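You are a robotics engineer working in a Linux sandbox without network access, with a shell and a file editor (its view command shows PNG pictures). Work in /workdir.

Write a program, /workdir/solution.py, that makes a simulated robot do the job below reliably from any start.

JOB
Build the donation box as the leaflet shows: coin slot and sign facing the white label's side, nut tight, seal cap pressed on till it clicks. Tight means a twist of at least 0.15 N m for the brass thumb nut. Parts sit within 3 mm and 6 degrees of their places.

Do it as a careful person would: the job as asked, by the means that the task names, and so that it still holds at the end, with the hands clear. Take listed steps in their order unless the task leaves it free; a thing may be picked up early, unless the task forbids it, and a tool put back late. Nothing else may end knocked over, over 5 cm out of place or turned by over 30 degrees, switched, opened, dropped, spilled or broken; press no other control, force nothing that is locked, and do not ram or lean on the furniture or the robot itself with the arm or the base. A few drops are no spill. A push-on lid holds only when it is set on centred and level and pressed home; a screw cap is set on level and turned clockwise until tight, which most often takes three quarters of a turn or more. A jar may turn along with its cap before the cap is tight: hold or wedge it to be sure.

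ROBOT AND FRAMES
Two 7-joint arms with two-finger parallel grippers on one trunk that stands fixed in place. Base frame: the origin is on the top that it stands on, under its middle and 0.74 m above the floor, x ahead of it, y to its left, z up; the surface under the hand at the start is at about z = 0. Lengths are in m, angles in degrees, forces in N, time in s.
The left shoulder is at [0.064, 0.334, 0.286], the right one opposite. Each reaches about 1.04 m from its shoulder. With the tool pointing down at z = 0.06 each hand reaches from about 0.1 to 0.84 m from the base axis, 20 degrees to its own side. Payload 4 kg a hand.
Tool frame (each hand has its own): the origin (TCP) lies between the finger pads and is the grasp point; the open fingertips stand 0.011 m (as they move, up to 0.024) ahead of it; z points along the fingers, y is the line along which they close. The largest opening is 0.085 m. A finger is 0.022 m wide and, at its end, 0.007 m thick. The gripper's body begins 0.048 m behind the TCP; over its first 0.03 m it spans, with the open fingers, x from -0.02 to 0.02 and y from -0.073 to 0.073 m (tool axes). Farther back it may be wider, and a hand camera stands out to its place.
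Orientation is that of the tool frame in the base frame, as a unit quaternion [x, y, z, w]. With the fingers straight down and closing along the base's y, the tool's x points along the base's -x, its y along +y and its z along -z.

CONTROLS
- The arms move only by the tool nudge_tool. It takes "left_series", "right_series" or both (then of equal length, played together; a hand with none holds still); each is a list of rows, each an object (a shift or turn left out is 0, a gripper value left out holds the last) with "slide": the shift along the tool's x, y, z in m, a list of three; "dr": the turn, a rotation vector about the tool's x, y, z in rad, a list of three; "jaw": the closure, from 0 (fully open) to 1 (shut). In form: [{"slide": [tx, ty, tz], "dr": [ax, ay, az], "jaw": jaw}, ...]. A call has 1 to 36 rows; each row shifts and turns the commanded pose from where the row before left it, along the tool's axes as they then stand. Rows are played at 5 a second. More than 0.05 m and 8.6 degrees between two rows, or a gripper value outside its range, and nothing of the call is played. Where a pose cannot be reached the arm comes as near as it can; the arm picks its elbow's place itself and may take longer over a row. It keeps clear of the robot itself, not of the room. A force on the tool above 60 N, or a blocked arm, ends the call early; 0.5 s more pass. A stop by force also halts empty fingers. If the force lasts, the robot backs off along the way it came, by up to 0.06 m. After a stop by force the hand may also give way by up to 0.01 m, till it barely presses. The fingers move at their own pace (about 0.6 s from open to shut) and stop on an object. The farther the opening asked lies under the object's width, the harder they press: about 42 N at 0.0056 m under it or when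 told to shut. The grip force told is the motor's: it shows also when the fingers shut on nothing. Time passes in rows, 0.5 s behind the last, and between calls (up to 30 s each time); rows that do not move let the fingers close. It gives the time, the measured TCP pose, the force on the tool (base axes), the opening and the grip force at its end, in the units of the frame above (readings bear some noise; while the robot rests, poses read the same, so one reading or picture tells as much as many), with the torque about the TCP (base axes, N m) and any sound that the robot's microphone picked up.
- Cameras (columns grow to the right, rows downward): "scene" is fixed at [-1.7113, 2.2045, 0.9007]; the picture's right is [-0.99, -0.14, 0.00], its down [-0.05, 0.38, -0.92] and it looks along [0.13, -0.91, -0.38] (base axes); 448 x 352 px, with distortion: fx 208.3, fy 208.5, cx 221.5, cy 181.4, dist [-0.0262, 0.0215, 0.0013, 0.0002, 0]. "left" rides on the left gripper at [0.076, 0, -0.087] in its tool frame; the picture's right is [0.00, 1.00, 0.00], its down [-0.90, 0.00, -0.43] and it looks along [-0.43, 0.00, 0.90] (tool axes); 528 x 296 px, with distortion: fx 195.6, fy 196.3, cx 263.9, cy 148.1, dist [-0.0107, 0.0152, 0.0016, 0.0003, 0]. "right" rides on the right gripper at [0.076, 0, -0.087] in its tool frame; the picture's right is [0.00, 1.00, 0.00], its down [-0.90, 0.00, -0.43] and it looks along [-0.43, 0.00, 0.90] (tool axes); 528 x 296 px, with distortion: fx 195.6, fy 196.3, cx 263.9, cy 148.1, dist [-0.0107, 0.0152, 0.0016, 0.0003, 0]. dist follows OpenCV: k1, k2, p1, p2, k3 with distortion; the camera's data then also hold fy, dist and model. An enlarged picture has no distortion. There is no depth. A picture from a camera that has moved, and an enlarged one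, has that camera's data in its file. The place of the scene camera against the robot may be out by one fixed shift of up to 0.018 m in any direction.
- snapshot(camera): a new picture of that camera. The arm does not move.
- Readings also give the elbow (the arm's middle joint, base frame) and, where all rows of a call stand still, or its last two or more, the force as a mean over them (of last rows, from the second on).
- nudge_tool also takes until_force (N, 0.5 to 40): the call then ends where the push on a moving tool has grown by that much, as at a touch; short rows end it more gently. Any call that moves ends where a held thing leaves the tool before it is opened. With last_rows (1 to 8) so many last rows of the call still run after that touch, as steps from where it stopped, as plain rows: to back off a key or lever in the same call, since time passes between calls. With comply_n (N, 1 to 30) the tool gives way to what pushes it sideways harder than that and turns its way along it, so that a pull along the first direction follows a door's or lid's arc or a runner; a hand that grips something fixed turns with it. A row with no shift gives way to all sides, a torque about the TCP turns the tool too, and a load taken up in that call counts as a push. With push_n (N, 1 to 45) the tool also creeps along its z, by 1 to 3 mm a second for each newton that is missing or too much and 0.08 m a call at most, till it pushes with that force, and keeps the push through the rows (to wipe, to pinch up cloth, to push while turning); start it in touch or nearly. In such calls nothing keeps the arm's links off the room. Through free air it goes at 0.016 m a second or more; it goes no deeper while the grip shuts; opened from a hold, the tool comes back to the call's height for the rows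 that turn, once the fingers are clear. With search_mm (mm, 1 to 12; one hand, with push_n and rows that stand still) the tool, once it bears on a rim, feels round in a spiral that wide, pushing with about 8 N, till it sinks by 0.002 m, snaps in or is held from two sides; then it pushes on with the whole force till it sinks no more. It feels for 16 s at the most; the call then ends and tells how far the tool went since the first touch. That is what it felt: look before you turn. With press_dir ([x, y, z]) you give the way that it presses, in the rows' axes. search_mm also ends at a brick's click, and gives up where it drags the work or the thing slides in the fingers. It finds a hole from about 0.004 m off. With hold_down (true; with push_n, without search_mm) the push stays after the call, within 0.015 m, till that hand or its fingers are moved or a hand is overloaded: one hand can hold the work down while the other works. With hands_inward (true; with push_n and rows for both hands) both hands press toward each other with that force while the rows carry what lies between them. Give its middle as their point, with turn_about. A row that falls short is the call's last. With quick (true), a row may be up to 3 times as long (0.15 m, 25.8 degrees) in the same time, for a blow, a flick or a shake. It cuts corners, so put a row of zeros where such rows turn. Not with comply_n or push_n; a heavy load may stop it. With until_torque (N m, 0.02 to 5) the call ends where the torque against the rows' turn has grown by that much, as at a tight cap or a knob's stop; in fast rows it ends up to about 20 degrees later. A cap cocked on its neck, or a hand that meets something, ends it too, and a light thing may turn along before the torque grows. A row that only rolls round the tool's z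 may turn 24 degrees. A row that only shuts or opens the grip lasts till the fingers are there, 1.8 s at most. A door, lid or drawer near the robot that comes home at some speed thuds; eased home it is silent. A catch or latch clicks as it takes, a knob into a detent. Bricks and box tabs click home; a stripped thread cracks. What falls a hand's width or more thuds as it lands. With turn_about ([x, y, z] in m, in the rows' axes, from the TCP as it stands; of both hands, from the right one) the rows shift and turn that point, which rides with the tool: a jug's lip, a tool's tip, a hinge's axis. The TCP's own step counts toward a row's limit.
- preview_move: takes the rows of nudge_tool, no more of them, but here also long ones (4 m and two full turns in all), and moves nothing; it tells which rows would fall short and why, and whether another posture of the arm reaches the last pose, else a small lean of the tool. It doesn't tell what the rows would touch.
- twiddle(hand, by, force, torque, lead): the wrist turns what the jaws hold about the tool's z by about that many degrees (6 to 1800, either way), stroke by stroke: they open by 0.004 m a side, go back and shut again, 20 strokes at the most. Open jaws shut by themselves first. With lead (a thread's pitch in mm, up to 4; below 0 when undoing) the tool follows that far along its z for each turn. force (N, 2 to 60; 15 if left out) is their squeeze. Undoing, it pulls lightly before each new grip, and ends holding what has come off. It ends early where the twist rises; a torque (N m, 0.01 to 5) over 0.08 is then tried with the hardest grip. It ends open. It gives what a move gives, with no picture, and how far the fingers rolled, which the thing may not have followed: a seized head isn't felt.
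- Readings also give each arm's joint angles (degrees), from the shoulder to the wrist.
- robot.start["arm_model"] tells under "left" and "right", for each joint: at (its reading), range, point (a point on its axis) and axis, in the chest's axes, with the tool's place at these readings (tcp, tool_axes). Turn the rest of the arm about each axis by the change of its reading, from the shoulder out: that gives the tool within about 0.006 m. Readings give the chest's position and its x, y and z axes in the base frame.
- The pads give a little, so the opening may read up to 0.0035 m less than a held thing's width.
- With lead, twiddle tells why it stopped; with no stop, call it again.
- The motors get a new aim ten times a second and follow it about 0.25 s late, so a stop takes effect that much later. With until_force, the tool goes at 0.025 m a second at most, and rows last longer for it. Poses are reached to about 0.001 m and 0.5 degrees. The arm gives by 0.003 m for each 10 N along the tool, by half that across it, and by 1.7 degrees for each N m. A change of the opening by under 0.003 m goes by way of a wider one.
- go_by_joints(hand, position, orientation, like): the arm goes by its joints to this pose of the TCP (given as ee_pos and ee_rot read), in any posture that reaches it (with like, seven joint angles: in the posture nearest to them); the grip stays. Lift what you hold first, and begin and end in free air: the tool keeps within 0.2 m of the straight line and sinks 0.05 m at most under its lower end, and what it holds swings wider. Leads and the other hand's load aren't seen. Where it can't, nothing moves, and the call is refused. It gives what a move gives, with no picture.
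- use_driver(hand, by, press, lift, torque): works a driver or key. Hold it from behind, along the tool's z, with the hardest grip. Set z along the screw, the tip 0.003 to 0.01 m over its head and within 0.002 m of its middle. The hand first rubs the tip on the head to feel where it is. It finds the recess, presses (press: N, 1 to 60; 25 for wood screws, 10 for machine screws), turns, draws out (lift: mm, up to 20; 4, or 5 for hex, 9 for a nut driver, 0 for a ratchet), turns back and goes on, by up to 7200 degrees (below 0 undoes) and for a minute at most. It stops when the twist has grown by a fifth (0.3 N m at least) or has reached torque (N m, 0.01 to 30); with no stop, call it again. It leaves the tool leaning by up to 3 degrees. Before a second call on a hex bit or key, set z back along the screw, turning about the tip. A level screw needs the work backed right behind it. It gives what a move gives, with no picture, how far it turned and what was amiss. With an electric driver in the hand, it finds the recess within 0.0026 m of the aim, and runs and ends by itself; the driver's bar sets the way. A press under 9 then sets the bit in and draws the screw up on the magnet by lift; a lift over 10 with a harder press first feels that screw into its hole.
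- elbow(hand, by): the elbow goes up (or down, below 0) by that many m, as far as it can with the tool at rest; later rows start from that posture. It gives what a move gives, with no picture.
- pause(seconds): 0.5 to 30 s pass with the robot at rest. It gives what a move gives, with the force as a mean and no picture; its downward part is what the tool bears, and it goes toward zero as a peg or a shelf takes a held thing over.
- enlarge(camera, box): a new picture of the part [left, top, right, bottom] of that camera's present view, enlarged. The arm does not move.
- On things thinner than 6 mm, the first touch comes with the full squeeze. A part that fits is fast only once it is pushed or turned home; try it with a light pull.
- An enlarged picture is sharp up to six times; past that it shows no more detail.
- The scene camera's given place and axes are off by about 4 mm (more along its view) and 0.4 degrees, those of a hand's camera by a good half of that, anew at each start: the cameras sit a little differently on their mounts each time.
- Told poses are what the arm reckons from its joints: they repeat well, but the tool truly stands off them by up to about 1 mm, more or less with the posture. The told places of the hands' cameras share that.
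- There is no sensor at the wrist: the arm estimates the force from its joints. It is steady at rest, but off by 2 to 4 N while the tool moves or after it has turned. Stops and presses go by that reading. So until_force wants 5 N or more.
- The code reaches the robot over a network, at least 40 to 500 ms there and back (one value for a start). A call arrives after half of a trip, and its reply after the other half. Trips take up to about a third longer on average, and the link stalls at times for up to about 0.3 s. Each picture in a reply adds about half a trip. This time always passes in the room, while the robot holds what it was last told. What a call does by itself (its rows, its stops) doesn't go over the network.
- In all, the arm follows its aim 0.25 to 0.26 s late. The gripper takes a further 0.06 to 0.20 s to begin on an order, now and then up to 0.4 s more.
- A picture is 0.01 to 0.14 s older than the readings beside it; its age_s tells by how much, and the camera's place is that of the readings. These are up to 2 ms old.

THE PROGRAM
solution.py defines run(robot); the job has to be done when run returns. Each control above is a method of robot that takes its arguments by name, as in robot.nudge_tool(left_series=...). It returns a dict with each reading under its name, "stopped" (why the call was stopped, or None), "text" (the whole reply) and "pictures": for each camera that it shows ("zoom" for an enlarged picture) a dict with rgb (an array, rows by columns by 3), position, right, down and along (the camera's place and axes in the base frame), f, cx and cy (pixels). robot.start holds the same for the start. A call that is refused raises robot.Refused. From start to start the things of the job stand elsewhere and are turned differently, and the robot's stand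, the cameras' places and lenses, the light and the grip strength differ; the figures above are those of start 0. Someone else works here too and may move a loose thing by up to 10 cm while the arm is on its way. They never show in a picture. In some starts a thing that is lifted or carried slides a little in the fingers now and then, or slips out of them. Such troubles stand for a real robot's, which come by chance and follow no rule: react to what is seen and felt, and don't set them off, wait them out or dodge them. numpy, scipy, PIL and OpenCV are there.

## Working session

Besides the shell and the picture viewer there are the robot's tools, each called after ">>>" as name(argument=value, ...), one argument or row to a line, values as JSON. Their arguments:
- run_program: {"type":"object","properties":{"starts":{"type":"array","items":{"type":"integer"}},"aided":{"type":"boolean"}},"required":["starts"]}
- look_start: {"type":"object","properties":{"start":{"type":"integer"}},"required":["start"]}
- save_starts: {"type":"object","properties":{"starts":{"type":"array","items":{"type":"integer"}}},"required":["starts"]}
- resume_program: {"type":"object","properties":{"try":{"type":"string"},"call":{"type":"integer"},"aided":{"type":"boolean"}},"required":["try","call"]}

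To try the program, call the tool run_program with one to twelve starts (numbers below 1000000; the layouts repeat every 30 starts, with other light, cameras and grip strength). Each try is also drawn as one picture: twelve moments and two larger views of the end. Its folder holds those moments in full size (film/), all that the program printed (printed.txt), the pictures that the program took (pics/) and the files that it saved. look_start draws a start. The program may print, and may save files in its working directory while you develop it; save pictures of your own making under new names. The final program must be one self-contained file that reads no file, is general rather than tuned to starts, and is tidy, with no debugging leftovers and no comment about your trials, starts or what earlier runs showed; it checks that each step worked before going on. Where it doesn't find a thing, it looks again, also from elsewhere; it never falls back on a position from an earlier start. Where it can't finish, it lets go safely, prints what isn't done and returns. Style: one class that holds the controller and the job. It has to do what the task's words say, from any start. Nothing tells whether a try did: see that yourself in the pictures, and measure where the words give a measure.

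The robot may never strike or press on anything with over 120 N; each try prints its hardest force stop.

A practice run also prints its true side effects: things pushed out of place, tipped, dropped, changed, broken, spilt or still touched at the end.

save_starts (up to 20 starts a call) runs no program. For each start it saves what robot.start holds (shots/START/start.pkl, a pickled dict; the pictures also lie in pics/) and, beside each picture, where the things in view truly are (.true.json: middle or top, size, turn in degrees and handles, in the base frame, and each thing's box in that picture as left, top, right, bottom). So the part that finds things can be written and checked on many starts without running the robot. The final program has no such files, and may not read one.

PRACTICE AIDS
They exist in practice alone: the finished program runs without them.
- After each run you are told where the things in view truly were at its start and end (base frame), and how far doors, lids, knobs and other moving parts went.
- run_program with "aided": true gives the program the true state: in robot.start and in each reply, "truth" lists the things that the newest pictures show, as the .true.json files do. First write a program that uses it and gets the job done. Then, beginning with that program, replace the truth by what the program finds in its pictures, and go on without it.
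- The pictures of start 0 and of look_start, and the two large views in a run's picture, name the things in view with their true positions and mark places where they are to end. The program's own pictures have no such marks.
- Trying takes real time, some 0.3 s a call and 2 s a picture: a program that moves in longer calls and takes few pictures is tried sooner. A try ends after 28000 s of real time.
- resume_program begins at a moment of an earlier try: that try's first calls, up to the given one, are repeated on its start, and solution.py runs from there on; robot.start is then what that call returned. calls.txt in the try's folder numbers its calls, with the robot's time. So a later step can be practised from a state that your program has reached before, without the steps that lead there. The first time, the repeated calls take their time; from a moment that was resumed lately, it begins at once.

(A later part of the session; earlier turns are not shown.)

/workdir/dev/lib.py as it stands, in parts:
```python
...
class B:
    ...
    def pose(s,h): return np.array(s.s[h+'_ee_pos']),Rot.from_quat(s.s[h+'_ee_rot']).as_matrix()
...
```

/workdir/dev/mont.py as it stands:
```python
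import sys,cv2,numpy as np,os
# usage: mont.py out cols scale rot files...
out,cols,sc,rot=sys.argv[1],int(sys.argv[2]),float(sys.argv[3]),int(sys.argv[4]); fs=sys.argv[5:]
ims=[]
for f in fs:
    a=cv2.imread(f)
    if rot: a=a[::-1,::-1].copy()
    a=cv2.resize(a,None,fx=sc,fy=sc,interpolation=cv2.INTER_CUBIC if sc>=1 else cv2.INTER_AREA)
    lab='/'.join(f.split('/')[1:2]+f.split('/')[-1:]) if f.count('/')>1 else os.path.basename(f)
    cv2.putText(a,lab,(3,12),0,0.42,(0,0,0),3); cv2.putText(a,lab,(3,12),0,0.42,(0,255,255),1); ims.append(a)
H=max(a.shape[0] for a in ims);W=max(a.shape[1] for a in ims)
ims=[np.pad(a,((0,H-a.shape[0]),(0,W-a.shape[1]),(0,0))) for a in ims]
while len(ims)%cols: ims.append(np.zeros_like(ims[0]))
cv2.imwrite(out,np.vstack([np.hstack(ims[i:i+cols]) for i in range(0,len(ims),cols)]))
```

```bash
cd /workdir; for d in $(ls -d runs/* | tail -3); do echo $d; cut -c1-220 $d/printed.txt; done
```

```text
runs/006_start1
move left [0.4593 0.0211 0.4   ] err [ 0.   0.  -0.3] 0.11 None F [2.5, 1.0, -0.1] j [35.5, 27.6, -4.0, 53.3, 1.9, 99.1, 141.2] t 1.0
move right [ 0.4274 -0.3363  0.4   ] err [ 0.3 -0.3 -0.1] 0.28 None F [-0.4, 0.6, -2.7] j [121.5, -36.9, 74.4, 83.3, 36.8, 104.5, 139.9] t 2.5
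left [ -7.  -6.   0.  91.  -0.  95. -83.] 1.7375007701759998e-05
joints left [0.33 0.36 0.42] err [-0.7  0.   0. ] 0.23 None j [-6.0, -5.9, 0.6, 91.3, 0.1, 94.5, -83.4] t 15.0
right [ -7.  -6.   0.  91.  -0.  95. -83.] 5.124781065018289e-05
joints right [ 0.33 -0.36  0.42] err [0.5 0.1 0.3] 0.46 None j [-6.0, -5.8, 0.6, 91.2, 0.1, 94.4, -83.2] t 27.4
move left [0.33 0.36 0.42] err [1.2 0.3 0.3] 0.29 None F [1.3, 0.8, -0.5] j [-9.8, -4.2, 7.1, 90.7, -9.3, 96.5, -74.2] t 28.8
move left [0.28 0.1  0.42] err [-0.3  0.6 -0.7] 0.32 None F [0.4, -0.2, 0.0] j [14.6, 1.8, -32.3, 84.4, 0.8, 94.3, -136.8] t 32.4
move left [0.52 0.02 0.38] err [-1.  -1.3  2.2] 0.26 None F [0.3, -0.4, -1.0] j [21.6, 39.5, -36.3, 41.1, 23.0, 104.1, -75.3] t 36.5
move left [0.6  0.22 0.38] err [ 0.5 -0.6 -0.8] 0.25 None F [1.4, 0.2, 0.0] j [-4.9, 39.9, -32.0, 40.8, 10.4, 103.5, -88.1] t 40.2
move left [0.33 0.36 0.42] err [ 1.1 -0.2  0.5] 0.08 None F [1.4, -0.3, -0.1] j [-43.7, -3.8, -23.8, 89.8, -11.0, 97.0, -71.0] t 44.1
move right [ 0.33 -0.36  0.42] err [ 0.2 -0.3  0. ] 0.44 None F [3.6, 0.9, -3.5] j [-9.8, -4.4, 7.1, 90.8, -9.1, 96.4, -74.3] t 45.5
move right [ 0.28 -0.1   0.42] err [-0.4 -0.8 -0.8] 0.3 None F [1.0, 2.8, -4.6] j [14.6, 1.8, -32.4, 84.4, 0.9, 94.2, -136.8] t 49.1
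move right [ 0.52 -0.02  0.38] err [-1.   0.8  0.7] 0.29 None F [1.9, 1.5, -5.2] j [21.5, 39.4, -36.3, 41.6, 23.0, 103.8, -75.4] t 53.1
move right [ 0.6  -0.22  0.38] err [ 0.9  0.4 -1.4] 0.27 None F [2.2, 2.0, -2.4] j [-4.9, 40.2, -31.9, 40.3, 10.2, 103.8, -88.0] t 56.8
move right [ 0.33 -0.36  0.42] err [ 0.5 -0.1  0.3] 0.29 None F [2.1, 2.1, -3.3] j [-43.8, -3.7, -23.8, 89.8, -11.0, 97.2, -70.9] t 60.8
T donation box base [0.119, -0.049, 0.093] 88.0 4
T clear coin case [0.305, 0.042, 0.062] -84.0 0
T coin slot lid [0.243, -0.306, 0.02] 100.0 0
T appeal sign [0.335, -0.29, 0.055] -90.0 0
T brass thumb nut [0.143, 0.189, 0.013] 46.0 0
T red seal cap [0.146, 0.065, 0.009] 96.0 0
T donation box leaflet [0.544, 0.159, 0.133] -92.0 0
T grey work board [0.285, -0.09, 0.011] -90.0 0
T battery [0.91, -0.1, 0.085] -123.0 0
T candlestick [0.86, -0.3, 0.138] 180.0 0
T book [0.851, -0.473, 0.126] -87.0 0
runs/006_start12
move left [0.3705 0.2716 0.4   ] err [ 0.8  0.5 -0.3] 0.16 None F [0.1, 0.7, -0.5] j [120.1, -31.6, 67.7, 90.7, 29.5, 100.7, 130.2] t 1.0
move right [ 0.3696 -0.0714  0.4   ] err [-0.6  0.2  0.4] 0.2 None F [-0.5, -0.1, -1.1] j [36.2, 12.3, -4.8, 75.5, 1.0, 92.1, 139.3] t 2.0
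left [ -7.  -6.   0.  91.  -0.  95. -83.] 1.744370015137697e-05
joints left [0.33 0.36 0.42] err [-0.1  0.5  0.1] 0.2 None j [-4.3, -5.8, 2.2, 91.3, 0.1, 94.5, -83.6] t 13.5
right [ -7.  -6.   0.  91.  -0.  95. -83.] 5.1434428069640806e-05
joints right [ 0.33 -0.36  0.42] err [ 0.5  0.  -0.2] 0.27 None j [-6.1, -5.5, 0.5, 91.0, 0.0, 94.7, -83.3] t 25.5
move left [0.33 0.36 0.42] err [ 0.2 -0.3 -0.4] 0.21 None F [-3.1, 3.7, -0.7] j [-7.9, -4.6, 8.5, 91.1, -8.9, 96.1, -74.4] t 26.5
move left [0.28 0.1  0.42] err [0.8 0.8 0.1] 0.4 None F [-2.2, -0.2, -0.5] j [16.0, 1.7, -30.6, 84.3, 0.6, 94.3, -136.3] t 29.2
move left [0.52 0.02 0.38] err [-0.5 -0.4  1.6] 0.27 None F [-1.4, 3.7, -2.3] j [21.6, 39.3, -35.4, 41.4, 22.2, 103.8, -75.1] t 32.4
move left [0.6  0.22 0.38] err [0.9 1.3 0.1] 0.25 None F [-3.2, 1.1, -2.1] j [-4.7, 39.8, -31.0, 40.4, 9.7, 103.7, -87.5] t 34.5
move left [0.33 0.36 0.42] err [-0.8 -1.6  0.8] 0.18 None F [-1.5, 1.9, -0.5] j [-42.3, -4.2, -22.3, 90.2, -11.2, 97.0, -71.1] t 36.7
move right [ 0.33 -0.36  0.42] err [0.  0.3 0.4] 0.35 None F [-4.0, -1.5, 0.2] j [-9.8, -4.8, 6.9, 91.1, -9.1, 96.0, -74.2] t 37.7
move right [ 0.28 -0.1   0.42] err [-0.4  0.2 -0.3] 0.3 None F [-3.9, -0.4, -0.3] j [14.3, 1.6, -32.7, 84.5, 0.8, 93.9, -137.1] t 39.8
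move right [ 0.52 -0.02  0.38] err [ 0.6  0.  -0.6] 0.61 None F [-6.7, -1.6, -0.7] j [21.5, 40.0, -36.4, 40.9, 23.2, 104.3, -74.7] t 42.2
move right [ 0.6  -0.22  0.38] err [-1.3 -1.6  0.3] 0.76 None F [-5.0, -3.6, 0.7] j [-5.4, 39.6, -31.8, 41.1, 9.7, 103.5, -88.6] t 44.1
move right [ 0.33 -0.36  0.42] err [ 0.4  0.1 -0.6] 0.42 None F [-4.3, -1.2, -0.3] j [-44.2, -4.2, -24.0, 90.3, -11.1, 96.6, -70.5] t 46.5
T donation box base [0.474, 0.167, 0.093] 177.0 5
T clear coin case [0.644, 0.148, 0.06] -10.0 6
T coin slot lid [0.26, 0.057, 0.02] -164.0 0
T appeal sign [0.31, -0.035, 0.055] -180.0 0
T brass thumb nut [0.764, 0.164, 0.013] -114.0 0
T red seal cap [0.745, 0.005, 0.016] 90.0 0
T candlestick [0.3, -0.56, 0.138] 90.0 0
T battery [0.5, -0.574, 0.085] 124.0 0
T book [0.126, -0.551, 0.075] -180.0 0
T grey work board [0.51, 0.015, 0.011] -180.0 0
T donation box leaflet [0.653, -0.264, 0.133] 179.0 0
runs/006_start29
move left [0.4592 0.0244 0.4   ] err [0.1 0.4 0.3] 0.0 None F [-1.3, -0.9, 0.6] j [30.4, 28.0, -13.7, 53.3, 6.4, 99.3, 138.5] t 1.2
move right [ 0.5449 -0.422   0.4   ] err [-0.1 -0.4  0.8] 0.16 None F [2.1, -0.5, -0.6] j [19.1, 32.9, 64.0, 57.7, -30.3, 104.2, -147.5] t 2.4
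left [ -7.  -6.   0.  91.  -0.  95. -83.] 1.7519875340163932e-05
joints left [0.33 0.36 0.42] err [-0.1  0.   0.1] 0.36 None j [-6.7, -5.7, -0.3, 91.2, 0.2, 94.5, -83.4] t 14.2
right [ -7.  -6.   0.  91.  -0.  95. -83.] 5.125896412503288e-05
joints right [ 0.33 -0.36  0.42] err [-0.1 -0.4 -0.1] 0.11 None j [-5.2, -5.6, 1.3, 91.1, 0.1, 94.7, -83.4] t 18.2
move left [0.33 0.36 0.42] err [0.1 0.1 0.4] 0.29 None F [1.0, -0.3, 0.5] j [-10.5, -4.3, 6.4, 90.7, -9.3, 96.5, -74.0] t 19.1
move left [0.28 0.1  0.42] err [ 0.  -0.4 -0.1] 0.3 None F [0.9, 0.2, 1.2] j [13.9, 1.8, -33.5, 84.3, 1.2, 94.1, -137.5] t 21.1
move left [0.52 0.02 0.38] err [ 0.1 -0.3  0. ] 0.34 None F [0.8, -0.1, 1.9] j [20.7, 39.8, -37.7, 41.5, 23.4, 103.9, -75.3] t 23.4
move left [0.6  0.22 0.38] err [-0.1  0.7 -0.2] 0.41 None F [1.0, -1.8, -0.4] j [-5.5, 39.8, -32.7, 41.1, 10.3, 103.3, -88.5] t 25.2
move left [0.33 0.36 0.42] err [0.2 0.1 1.2] 0.57 None F [0.8, -0.9, 0.3] j [-43.7, -4.3, -23.8, 90.0, -10.8, 96.8, -70.9] t 27.4
move right [ 0.33 -0.36  0.42] err [0.2 0.6 0.1] 0.42 None F [0.3, 3.0, -4.5] j [-8.8, -4.8, 7.6, 91.1, -9.0, 96.0, -74.2] t 28.4
move right [ 0.28 -0.1   0.42] err [ 1.4 -0.9 -0.2] 0.3 None F [0.7, 3.8, -5.2] j [14.8, 1.9, -31.7, 84.2, 0.7, 94.3, -136.7] t 31.0
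move right [ 0.52 -0.02  0.38] err [-0.7  0.6  1.4] 0.26 None F [-3.3, 4.6, -3.3] j [21.3, 39.3, -36.5, 41.7, 23.0, 103.6, -75.4] t 33.9
move right [ 0.6  -0.22  0.38] err [ 0.   1.2 -0.8] 0.19 None F [-1.3, 2.8, -4.3] j [-4.8, 40.1, -31.8, 40.5, 9.9, 103.8, -88.1] t 36.5
move right [ 0.33 -0.36  0.42] err [ 1.  -0.9  0.2] 0.26 None F [0.7, 2.8, -2.9] j [-43.4, -3.8, -23.4, 89.9, -10.9, 96.9, -70.7] t 39.3
T donation box base [0.508, -0.181, 0.093] -138.0 4
T clear coin case [0.38, -0.316, 0.062] 141.0 0
T coin slot lid [0.23, 0.003, 0.02] 48.0 0
T appeal sign [0.124, -0.103, 0.055] 135.0 0
T brass thumb nut [0.583, -0.31, 0.013] 137.0 0
T red seal cap [0.583, -0.443, 0.009] -174.0 0
T donation box leaflet [0.339, -0.611, 0.133] 131.0 0
T grey work board [0.3, -0.209, 0.011] 135.0 0
```

```bash
cd /workdir; python3 dev/mont.py tmp/a.png 3 1 0 $(ls runs/006_start1/pics/*.png | grep -v 000_ | head -8) $(ls runs/006_start29/pics/*.png | grep -v 000_| head -7)
```

```text
(no output)
```

View /workdir/tmp/a.png

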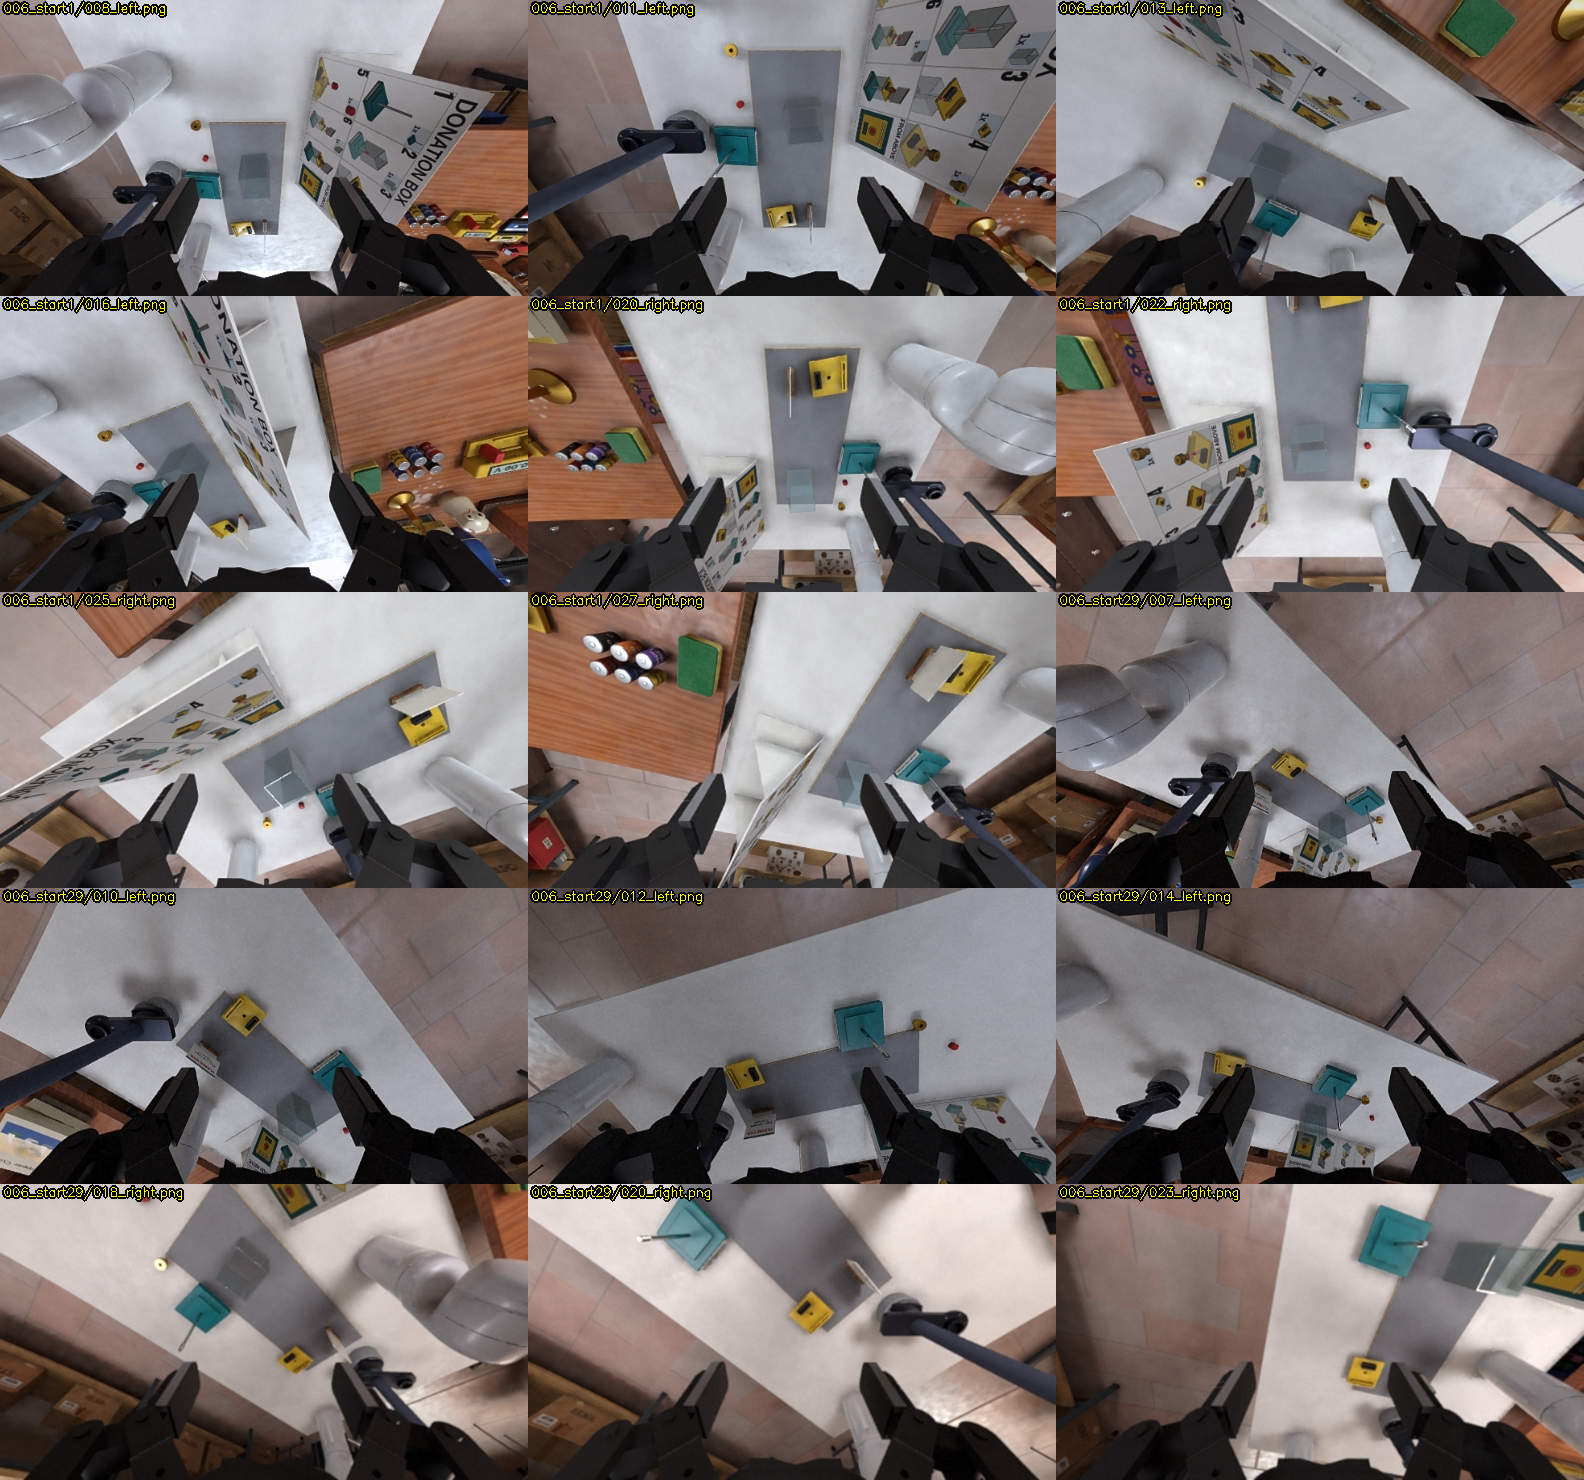

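```bash
cd /workdir; cat > dev/meas.py <<'EOF'
import numpy as np,cv2,pickle,sys
from scipy.spatial.transform import Rotation as Rot
def load(f):
    z=pickle.load(open(f,'rb')); return z
def ray(z,u,v,rot=True):
    if rot: u,v=528-u,296-v
    d=z['right']*(u-z['cx'])/z['f']+z['down']*(v-z['cy'])/z['f']+z['along']; return z['position'],d
def onplane(z,u,v,n,c,rot=True):
    p,d=ray(z,u,v,rot); n=np.array(n,float); return p+d*(c-p@n)/(d@n)
EOF
python3 - <<'EOF'
import cv2,numpy as np
d='runs/005_start15/'
def big(n,box,s):
    a=cv2.imread(d+n+'.png')[::-1,::-1][box[1]:box[3],box[0]:box[2]]
    return cv2.resize(a,None,fx=s,fy=s,interpolation=cv2.INTER_CUBIC)
a=big('z08_lidside',(40,20,500,290),3); b=big('z11_case',(150,0,380,270),3)
b=np.clip((b.astype(float)-60)*1.8,0,255).astype(np.uint8)
cv2.imwrite('tmp/a.png',np.hstack([a,b]))
EOF
```

```text
(no output)
```

View /workdir/tmp/a.png

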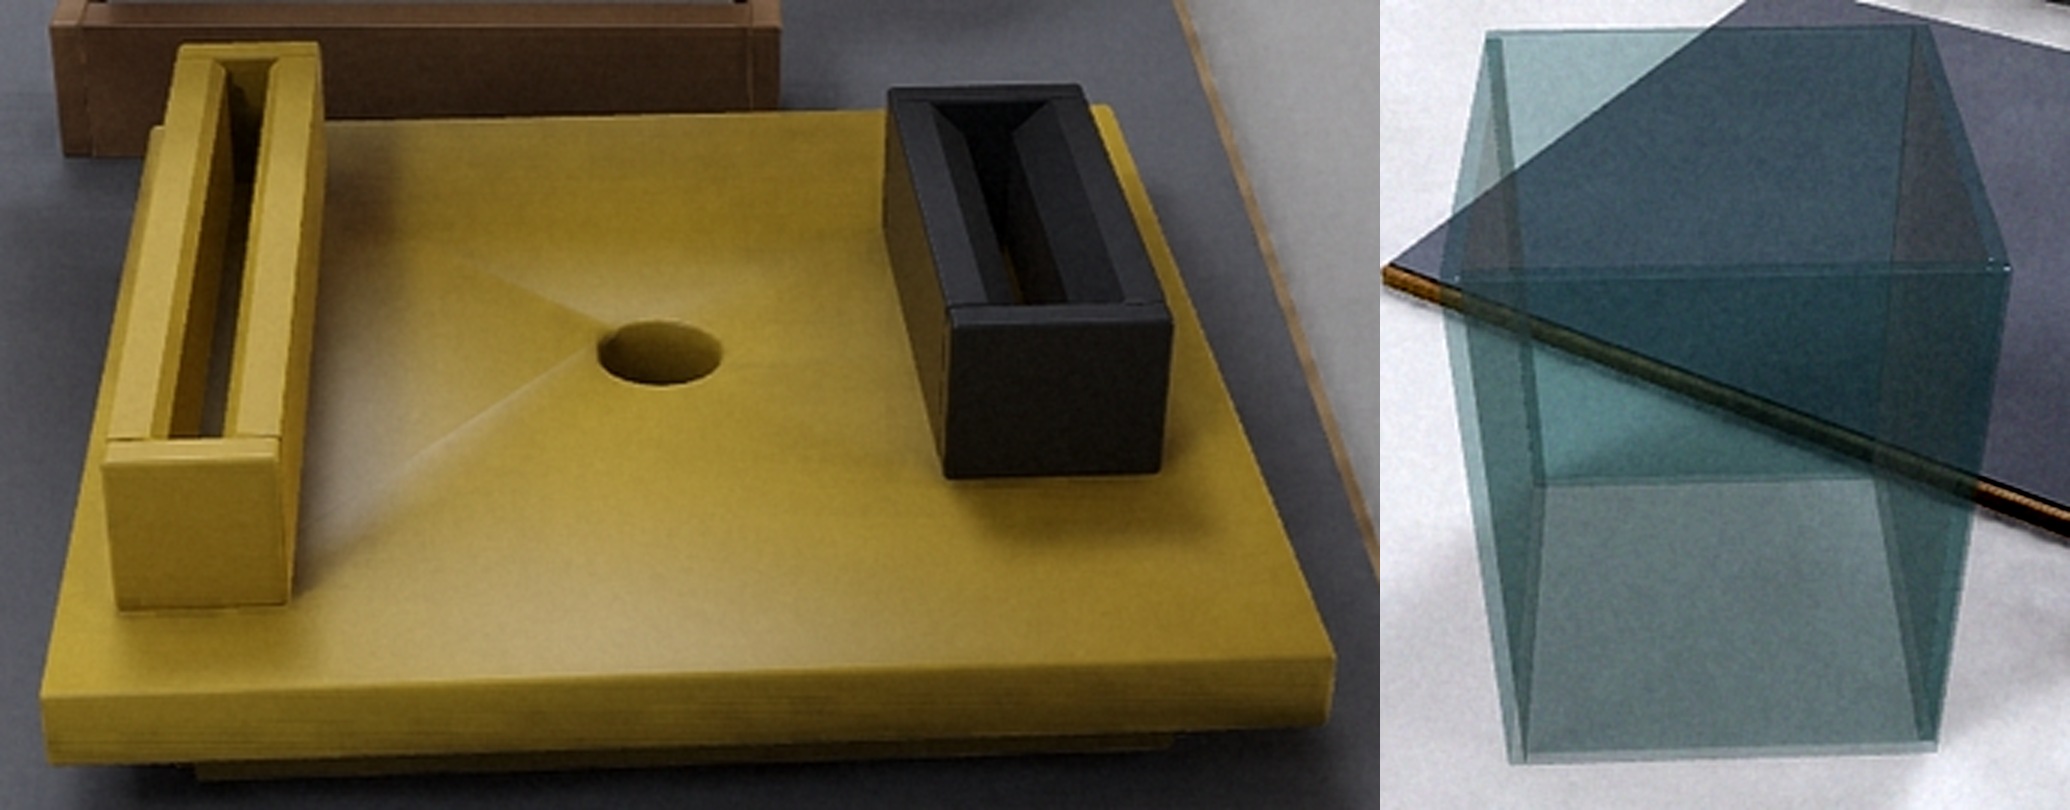

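```bash
cd /workdir; cat > dev/vis0.py <<'EOF'
import numpy as np, cv2
from scipy.spatial.transform import Rotation as Rot
def rotv(v): return Rot.from_rotvec(v).as_matrix()
def yawm(a): return rotv([0,0,np.radians(a)])
def make_view(pic):
    rgb=pic['rgb']; fx=pic['f']; fy=pic.get('fy',fx); cx,cy=pic['cx']-0.5,pic['cy']-0.5
    if 'dist' in pic:
        K=np.array([[fx,0,cx],[0,fy,cy],[0,0,1]]); rgb=cv2.undistort(rgb,K,np.array(pic['dist']))
    R=Rot.from_matrix(np.column_stack([pic['right'],pic['down'],pic['along']])).as_matrix()
    f=rgb.astype(np.float32)
    ch=np.dstack([f.mean(2),0.7*(f[...,0]-f[...,1]),0.7*((f[...,0]+f[...,1])/2-f[...,2])])
    return dict(rgb=rgb,p=np.array(pic['position']),R=R,f=np.array([fx,fy]),c=np.array([cx,cy]),ch=ch,blur={})
def project(v,X):
    q=(X-v['p'])@v['R']; return q[...,:2]/np.maximum(q[...,2:],1e-4)*v['f']+v['c']
def shape(blocks=(),drums=(),frames=(),rings=(),lines=(),step=3.0,clear=False):
    P=[];T=[]
    def line(a,b):
        a,b=np.array(a,float),np.array(b,float); L=np.linalg.norm(b-a)
        n=int(round(L/step))
        if L<4: return
        for t in (np.arange(n)+0.5)/n: P.append(a+(b-a)*t);T.append((b-a)/L)
    def frame(x0,x1,y0,y1,z):
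        for y in (y0,y1): line((x0,y,z),(x1,y,z))
        for x in (x0,x1): line((x,y0,z),(x,y1,z))
    for x0,x1,y0,y1,z0,z1 in blocks:
        frame(x0,x1,y0,y1,z0);frame(x0,x1,y0,y1,z1)
        for x in (x0,x1):
            for y in (y0,y1): line((x,y,z0),(x,y,z1))
    for f in frames: frame(*f)
    for l in lines: line(*l)
    for r,z in rings:
        n=max(20,int(2*np.pi*r/step))
        for a in np.arange(n)*2*np.pi/n: P.append([r*np.cos(a),r*np.sin(a),z]);T.append([-np.sin(a),np.cos(a),0])
    return dict(P=np.array(P).reshape(-1,3)/1000,T=np.array(T).reshape(-1,3),blocks=np.array([] if clear else blocks,float).reshape(-1,3,2)/1000,drums=np.array(drums,float).reshape(-1,3)/1000,step=step/1000)
def hidden(sh,P,eye,shrink=0.0003):
    D=eye-P; D=np.where(np.abs(D)<1e-9,1e-9,D); out=np.zeros(len(P),bool)
    for b in sh['blocks']:
        t0,t1=(b[:,0]+shrink-P)/D,(b[:,1]-shrink-P)/D
        out|=np.maximum(np.minimum(t0,t1).max(1),0)<np.minimum(np.maximum(t0,t1).min(1),1)
    a=(D[:,:2]**2).sum(1); b=(P[:,:2]*D[:,:2]).sum(1)/a
    for r,z0,z1 in sh['drums']:
        disc=b*b-((P[:,:2]**2).sum(1)-(r-shrink)**2)/a; w=np.sqrt(np.maximum(disc,0))
        t0,t1=(z0+shrink-P[:,2])/D[:,2],(z1-shrink-P[:,2])/D[:,2]
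        out|=np.maximum(np.maximum(-b-w,np.minimum(t0,t1)),0)<np.minimum(np.minimum(-b+w,np.maximum(t0,t1)),1)
    return out
def outline(sh,eye,cull=True):
    P,T=[sh['P']],[sh['T']]
    d=np.hypot(*eye[:2]); a=np.arctan2(eye[1],eye[0])
    for r,z0,z1 in sh['drums']:
        n=max(3,int((z1-z0)/sh['step'])); z=z0+(z1-z0)*(np.arange(n)+0.5)/n
        if d>r:
            for s in (1,-1):
                b=a+s*np.arccos(r/d); P.append(np.column_stack([np.full(n,r*np.cos(b)),np.full(n,r*np.sin(b)),z]));T.append(np.tile([0,0,1.],(n,1)))
    P,T=np.vstack(P),np.vstack(T)
    if not cull: return P,T
    k=~hidden(sh,P,eye); return P[k],T[k]
def edges(v,u,n,reach,sigma,keep=4):
    step=max(0.5,sigma/2); key=round(sigma,1)
    if key not in v['blur']:
        im=cv2.GaussianBlur(v['ch'],(0,0),key); g=np.linalg.norm(np.diff(im[::3],axis=1),axis=2)
        v['blur'][key]=im,max(float(np.percentile(g,35)),0.02)
    im,noise=v['blur'][key]
    K=int(np.ceil(reach/step))+2; d=np.arange(-K,K+1)*step; t=np.column_stack([-n[:,1],n[:,0]])
    prof=0
    for o in (-2,-1,0,1,2):
        q=(u[:,None]+n[:,None]*d[None,:,None]+t[:,None]*o*max(1,sigma)).astype(np.float32)
        prof=prof+cv2.remap(im,q[...,0],q[...,1],cv2.INTER_LINEAR,borderMode=cv2.BORDER_REPLICATE)/5
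    g=np.linalg.norm(prof[:,2:]-prof[:,:-2],axis=2)/(2*step)/noise
    a,b,c=g[:,:-2],g[:,1:-1],g[:,2:]
    s=np.where((b>a)&(b>=c),b,0); idx=np.argsort(-s,1)[:,:keep]
    off=d[2:-2]+step*0.5*(a-c)/np.minimum(a-2*b+c,-1e-9)
    s=np.maximum(np.take_along_axis(s,idx,1)-1.2,0)
    return np.take_along_axis(off,idx,1),s/(s+3)
def image_edges(v,X,T):
    u=project(v,X); t=project(v,X+T*1e-4)-u; L=np.linalg.norm(t,axis=1,keepdims=True); t/=np.maximum(L,1e-12)
    return u,np.column_stack([t[:,1],-t[:,0]])
def draw(v,sh,pose,s=2,im=None,col=(0,0,255)):
    if im is None: im=cv2.resize(v['rgb'][...,::-1],None,fx=s,fy=s,interpolation=cv2.INTER_CUBIC)
    p,R=pose; P,T=outline(sh,(v['p']-p)@R); u=project(v,P@R.T+p)
    for a in ((u+0.5)*s-0.5):
        if abs(a).max()<1e4: cv2.circle(im,tuple(np.round(a*16).astype(int)),14,col,-1,cv2.LINE_AA,4)
    return im
EOF
cat > dev/dims.py <<'EOF'
import sys;sys.path.insert(0,'dev')
from vis0 import *
import pickle
def dimfit(make,dims,free,views,pose,out,iters=(14,10,7,5,3,2,2,1.5,1.5,1.5),camsig=(0.002,0.005)):
    names=list(free); nv=len(views); x=np.zeros(6*nv+len(names))
    def geo(x,i,masks=None):
        d=dict(dims); 
        for k,nm in enumerate(names): d[nm]+=x[6*nv+k]
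        sh=make(**d); p=pose[0]+x[6*i:6*i+3]/1000; R=rotv(x[6*i+3:6*i+6]/100)@pose[1]
        return sh,p,R
    for it,reach in enumerate(iters):
        H=np.zeros((len(x),)*2);g=np.zeros(len(x))
        for i,v in enumerate(views):
            sh,p,R=geo(x,i); eye=(v['p']-p)@R; P,T=outline(sh,eye,False); k=~hidden(sh,P,eye)
            u,n=image_edges(v,P@R.T+p,T@R.T); k&=(u>3).all(1)&(u<[524,292]).all(1)
            off,s=edges(v,u[k],n[k],reach*1.5,max(0.8,reach/6))
            w=s*np.exp(-off**2/2/(reach/1.5)**2); j=w.argmax(1); o=off[np.arange(len(j)),j]; w=w.max(1)
            J=np.zeros((k.sum(),len(x)))
            for a in list(range(6*i,6*i+6))+(list(range(6*nv,len(x))) if it>=2 else []):
                for eps in (1e-3,-1e-3):
                    x1=x.copy();x1[a]+=eps; sh1,p1,R1=geo(x1,i); P1,_=outline(sh1,eye,False)
                    if len(P1)==len(P): break
                J[:,a]=((project(v,P1@R1.T+p1)-u)[k]*n[k]).sum(1)/eps
            H+=J.T@(J*w[:,None]);g+=J.T@(w*o)
        pr=np.r_[np.tile([1/4]*3+[4]*3,nv),np.full(len(names),0.05)]
        x+=np.linalg.solve(H+np.diag(pr),g-pr*x)
    print({nm:round(dims[nm]+x[6*nv+k],2) for k,nm in enumerate(names)}); print(np.round(x[:6*nv].reshape(-1,6),1))
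    ims=[]
    for i,v in enumerate(views):
        sh,p,R=geo(x,i); ims.append(draw(v,sh,(p,R),1.5)[::-1,::-1])
    while len(ims)%2: ims.append(ims[0]*0)
    cv2.imwrite(out,np.vstack([np.hstack(ims[i:i+2]) for i in range(0,len(ims),2)]))
V=lambda d,*ns:[make_view(pickle.load(open(f'runs/{d}/{n}.pkl','rb'))) for n in ns]
def lid(w,z1,z2,pw,hx,hy0,hy1,hz,cx,cy0,cy1,cz,r,sx,sy0,sy1):
    return shape(blocks=[(-w,w,-w,w,z1,z2),(-pw,pw,-pw,pw,0,z1),(-hx,hx,hy0,hy1,z2,hz),(-cx,cx,cy0,cy1,z2,cz)],rings=[(r,z2)],lines=[((-sx,y,hz-2),(sx,y,hz-2)) for y in (sy0,sy1)],step=2)
def base(w,h,pw,ph,r,top,lx,l0,l1):
    return shape(blocks=[(-w,w,-w,w,0,h),(-pw,pw,-pw,pw,h,ph)],drums=[(r,ph,top)],rings=[(r,ph)],lines=[((-lx,-w-.5,z),(lx,-w-.5,z)) for z in (l0,l1)]+[((x,-w-.5,l0),(x,-w-.5,l1)) for x in (-lx,lx)])
def sign(w,z1,z2,tw,t,sx,sy,sz,zb):
    return shape(blocks=[(-w,w,-t,t,z1,z2),(-tw,tw,-t,t,sz,z1),(-sx,sx,-sy,sy,0,sz)],lines=[((-w,-t,zb),(w,-t,zb))])
def nut(r,z1,z2,rc,rh,rt,zt):
    return shape(drums=[(r,z1,zt),(rc,0,z1)],rings=[(r,z1),(rc,0),(rh,z2),(rt,z2)],step=1.5)
def cap(r,z1,rt,z2):
    return shape(drums=[(r,0,z1)],rings=[(r,0),(r,z1),(rt,z2)],step=1.5)
def case(w,wi,h):
    return shape(blocks=[(-w,w,-w,w,0,h),(-wi,wi,-wi,wi,0,h)],clear=True)
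if __name__=='__main__':
    D='005_start15'; A=np.array
    d=dict(w=43,z1=6,z2=12,pw=36,hx=33,hy0=26,hy1=38,hz=26,cx=20,cy0=-35,cy1=-19,cz=26,r=4.8,sx=30,sy0=30,sy1=34)
    dimfit(lid,d,[k for k in d if k not in('w','hz')],V(D,'z06_lidtop','z08_lidside','z13_signback','z07_signtop'),(A([.287,.033,.007]),yawm(-87)),'tmp/lid.png')
    d=dict(w=55.6,h=18,pw=36.5,ph=24,r=4,top=170,lx=48,l0=2,l1=16)
    dimfit(base,d,[k for k in d if k not in('w','top')],V(D,'z01_base','z02_base'),(A([.51,.05,.007]),yawm(180)),'tmp/base.png')
    d=dict(w=45,z1=26,z2=96,tw=30,t=1.5,sx=35,sy=7,sz=14,zb=91)
    dimfit(sign,d,[k for k in d if k not in('w','t','z2')],V(D,'z09_sign','z10_sign','z13_signback','z14_stand'),(A([.31,-.035,.007]),yawm(180)),'tmp/sign.png')
    d=dict(r=13.3,z1=14,z2=26,rc=8,rh=4.4,rt=12.3,zt=25)
    dimfit(nut,d,[k for k in d if k not in('z2','zt')],V(D,'z12_nutside','z05_rodtop'),(A([.567,-.121,0]),yawm(180)),'tmp/nut.png',iters=(20,14,10,7,5,3,2,2,1.5,1.5))
    d=dict(r=9,z1=15,z2=18,rt=6)
    dimfit(cap,d,['z1','rt','r'],V(D,'z04_cap','z11_case'),(A([.572,.143,0]),yawm(180)),'tmp/cap.png',iters=(20,14,10,7,5,3,2,2,1.5,1.5))
    d=dict(w=40.5,wi=37.5,h=110)
    dimfit(case,d,['wi','w'],V(D,'z11_case'),(A([.652,.181,0]),yawm(122)),'tmp/case.png')
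EOF
python3 dev/dims.py; python3 -c "
import cv2,numpy as np
cv2.imwrite('tmp/a.png',np.vstack([cv2.imread(f'tmp/{n}.png') for n in ('lid','base','nut')]))
cv2.imwrite('tmp/b.png',np.vstack([cv2.imread(f'tmp/{n}.png') for n in ('sign','cap','case')]))"
```

```text
{'z1': np.float64(6.07), 'z2': np.float64(11.66), 'pw': np.float64(35.63), 'hx': np.float64(31.97), 'hy0': np.float64(25.75), 'hy1': np.float64(37.16), 'cx': np.float64(19.39), 'cy0': np.float64(-35.36), 'cy1': np.float64(-19.04), 'cz': np.float64(24.88), 'r': np.float64(4.72), 'sx': np.float64(30.0), 'sy0': np.float64(30.0), 'sy1': np.float64(34.0)}
[[ 1.9 -1.3 -3.1 -0.4  0.8 -0.3]
 [ 0.4  2.6  4.  -2.6 -0.4  0.9]
 [ 0.3  0.5 -3.6 -0.3 -0.3 -0.2]
 [ 2.  -1.5 -4.4 -0.3  1.3 -0.8]]
{'h': np.float64(15.99), 'pw': np.float64(37.1), 'ph': np.float64(24.93), 'r': np.float64(3.91), 'lx': np.float64(46.64), 'l0': np.float64(4.06), 'l1': np.float64(16.19)}
[[ 1.5  4.5  6.5 -0.3 -0.4  0. ]
 [ 1.5  6.7 11.6 -4.1 -0.4  0.2]]
{'z1': np.float64(26.2), 'tw': np.float64(30.04), 'sx': np.float64(34.4), 'sy': np.float64(7.69), 'sz': np.float64(14.19), 'zb': np.float64(90.8)}
[[ 1.2  1.5  0.1 -1.4 -0.4  0.1]
 [ 1.9  3.   5.   0.1 -0.2 -0.1]
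 [-0.2 -0.4 -3.8 -0.7 -0.   0.3]
 [-0.1 -0.2 -3.4 -0.9 -0.   0.3]]
{'r': np.float64(13.71), 'z1': np.float64(13.86), 'rc': np.float64(8.28), 'rh': np.float64(3.99), 'rt': np.float64(11.89)}
[[-0.1  0.3 -3.  -0.4  0.   0. ]
 [ 0.   0.5 -1.   0.  -0.2 -0. ]]
{'z1': np.float64(14.82), 'rt': np.float64(6.14), 'r': np.float64(9.12)}
[[ 2.9 -0.4  1.9 -0.4 -0.3 -0. ]
 [ 1.  -2.6  0.8 -0.1 -0.1  0. ]]
{'wi': np.float64(37.74), 'w': np.float64(40.58)}
[[ 0.8  1.7  5.  -0.2 -0.5  0.3]]
```

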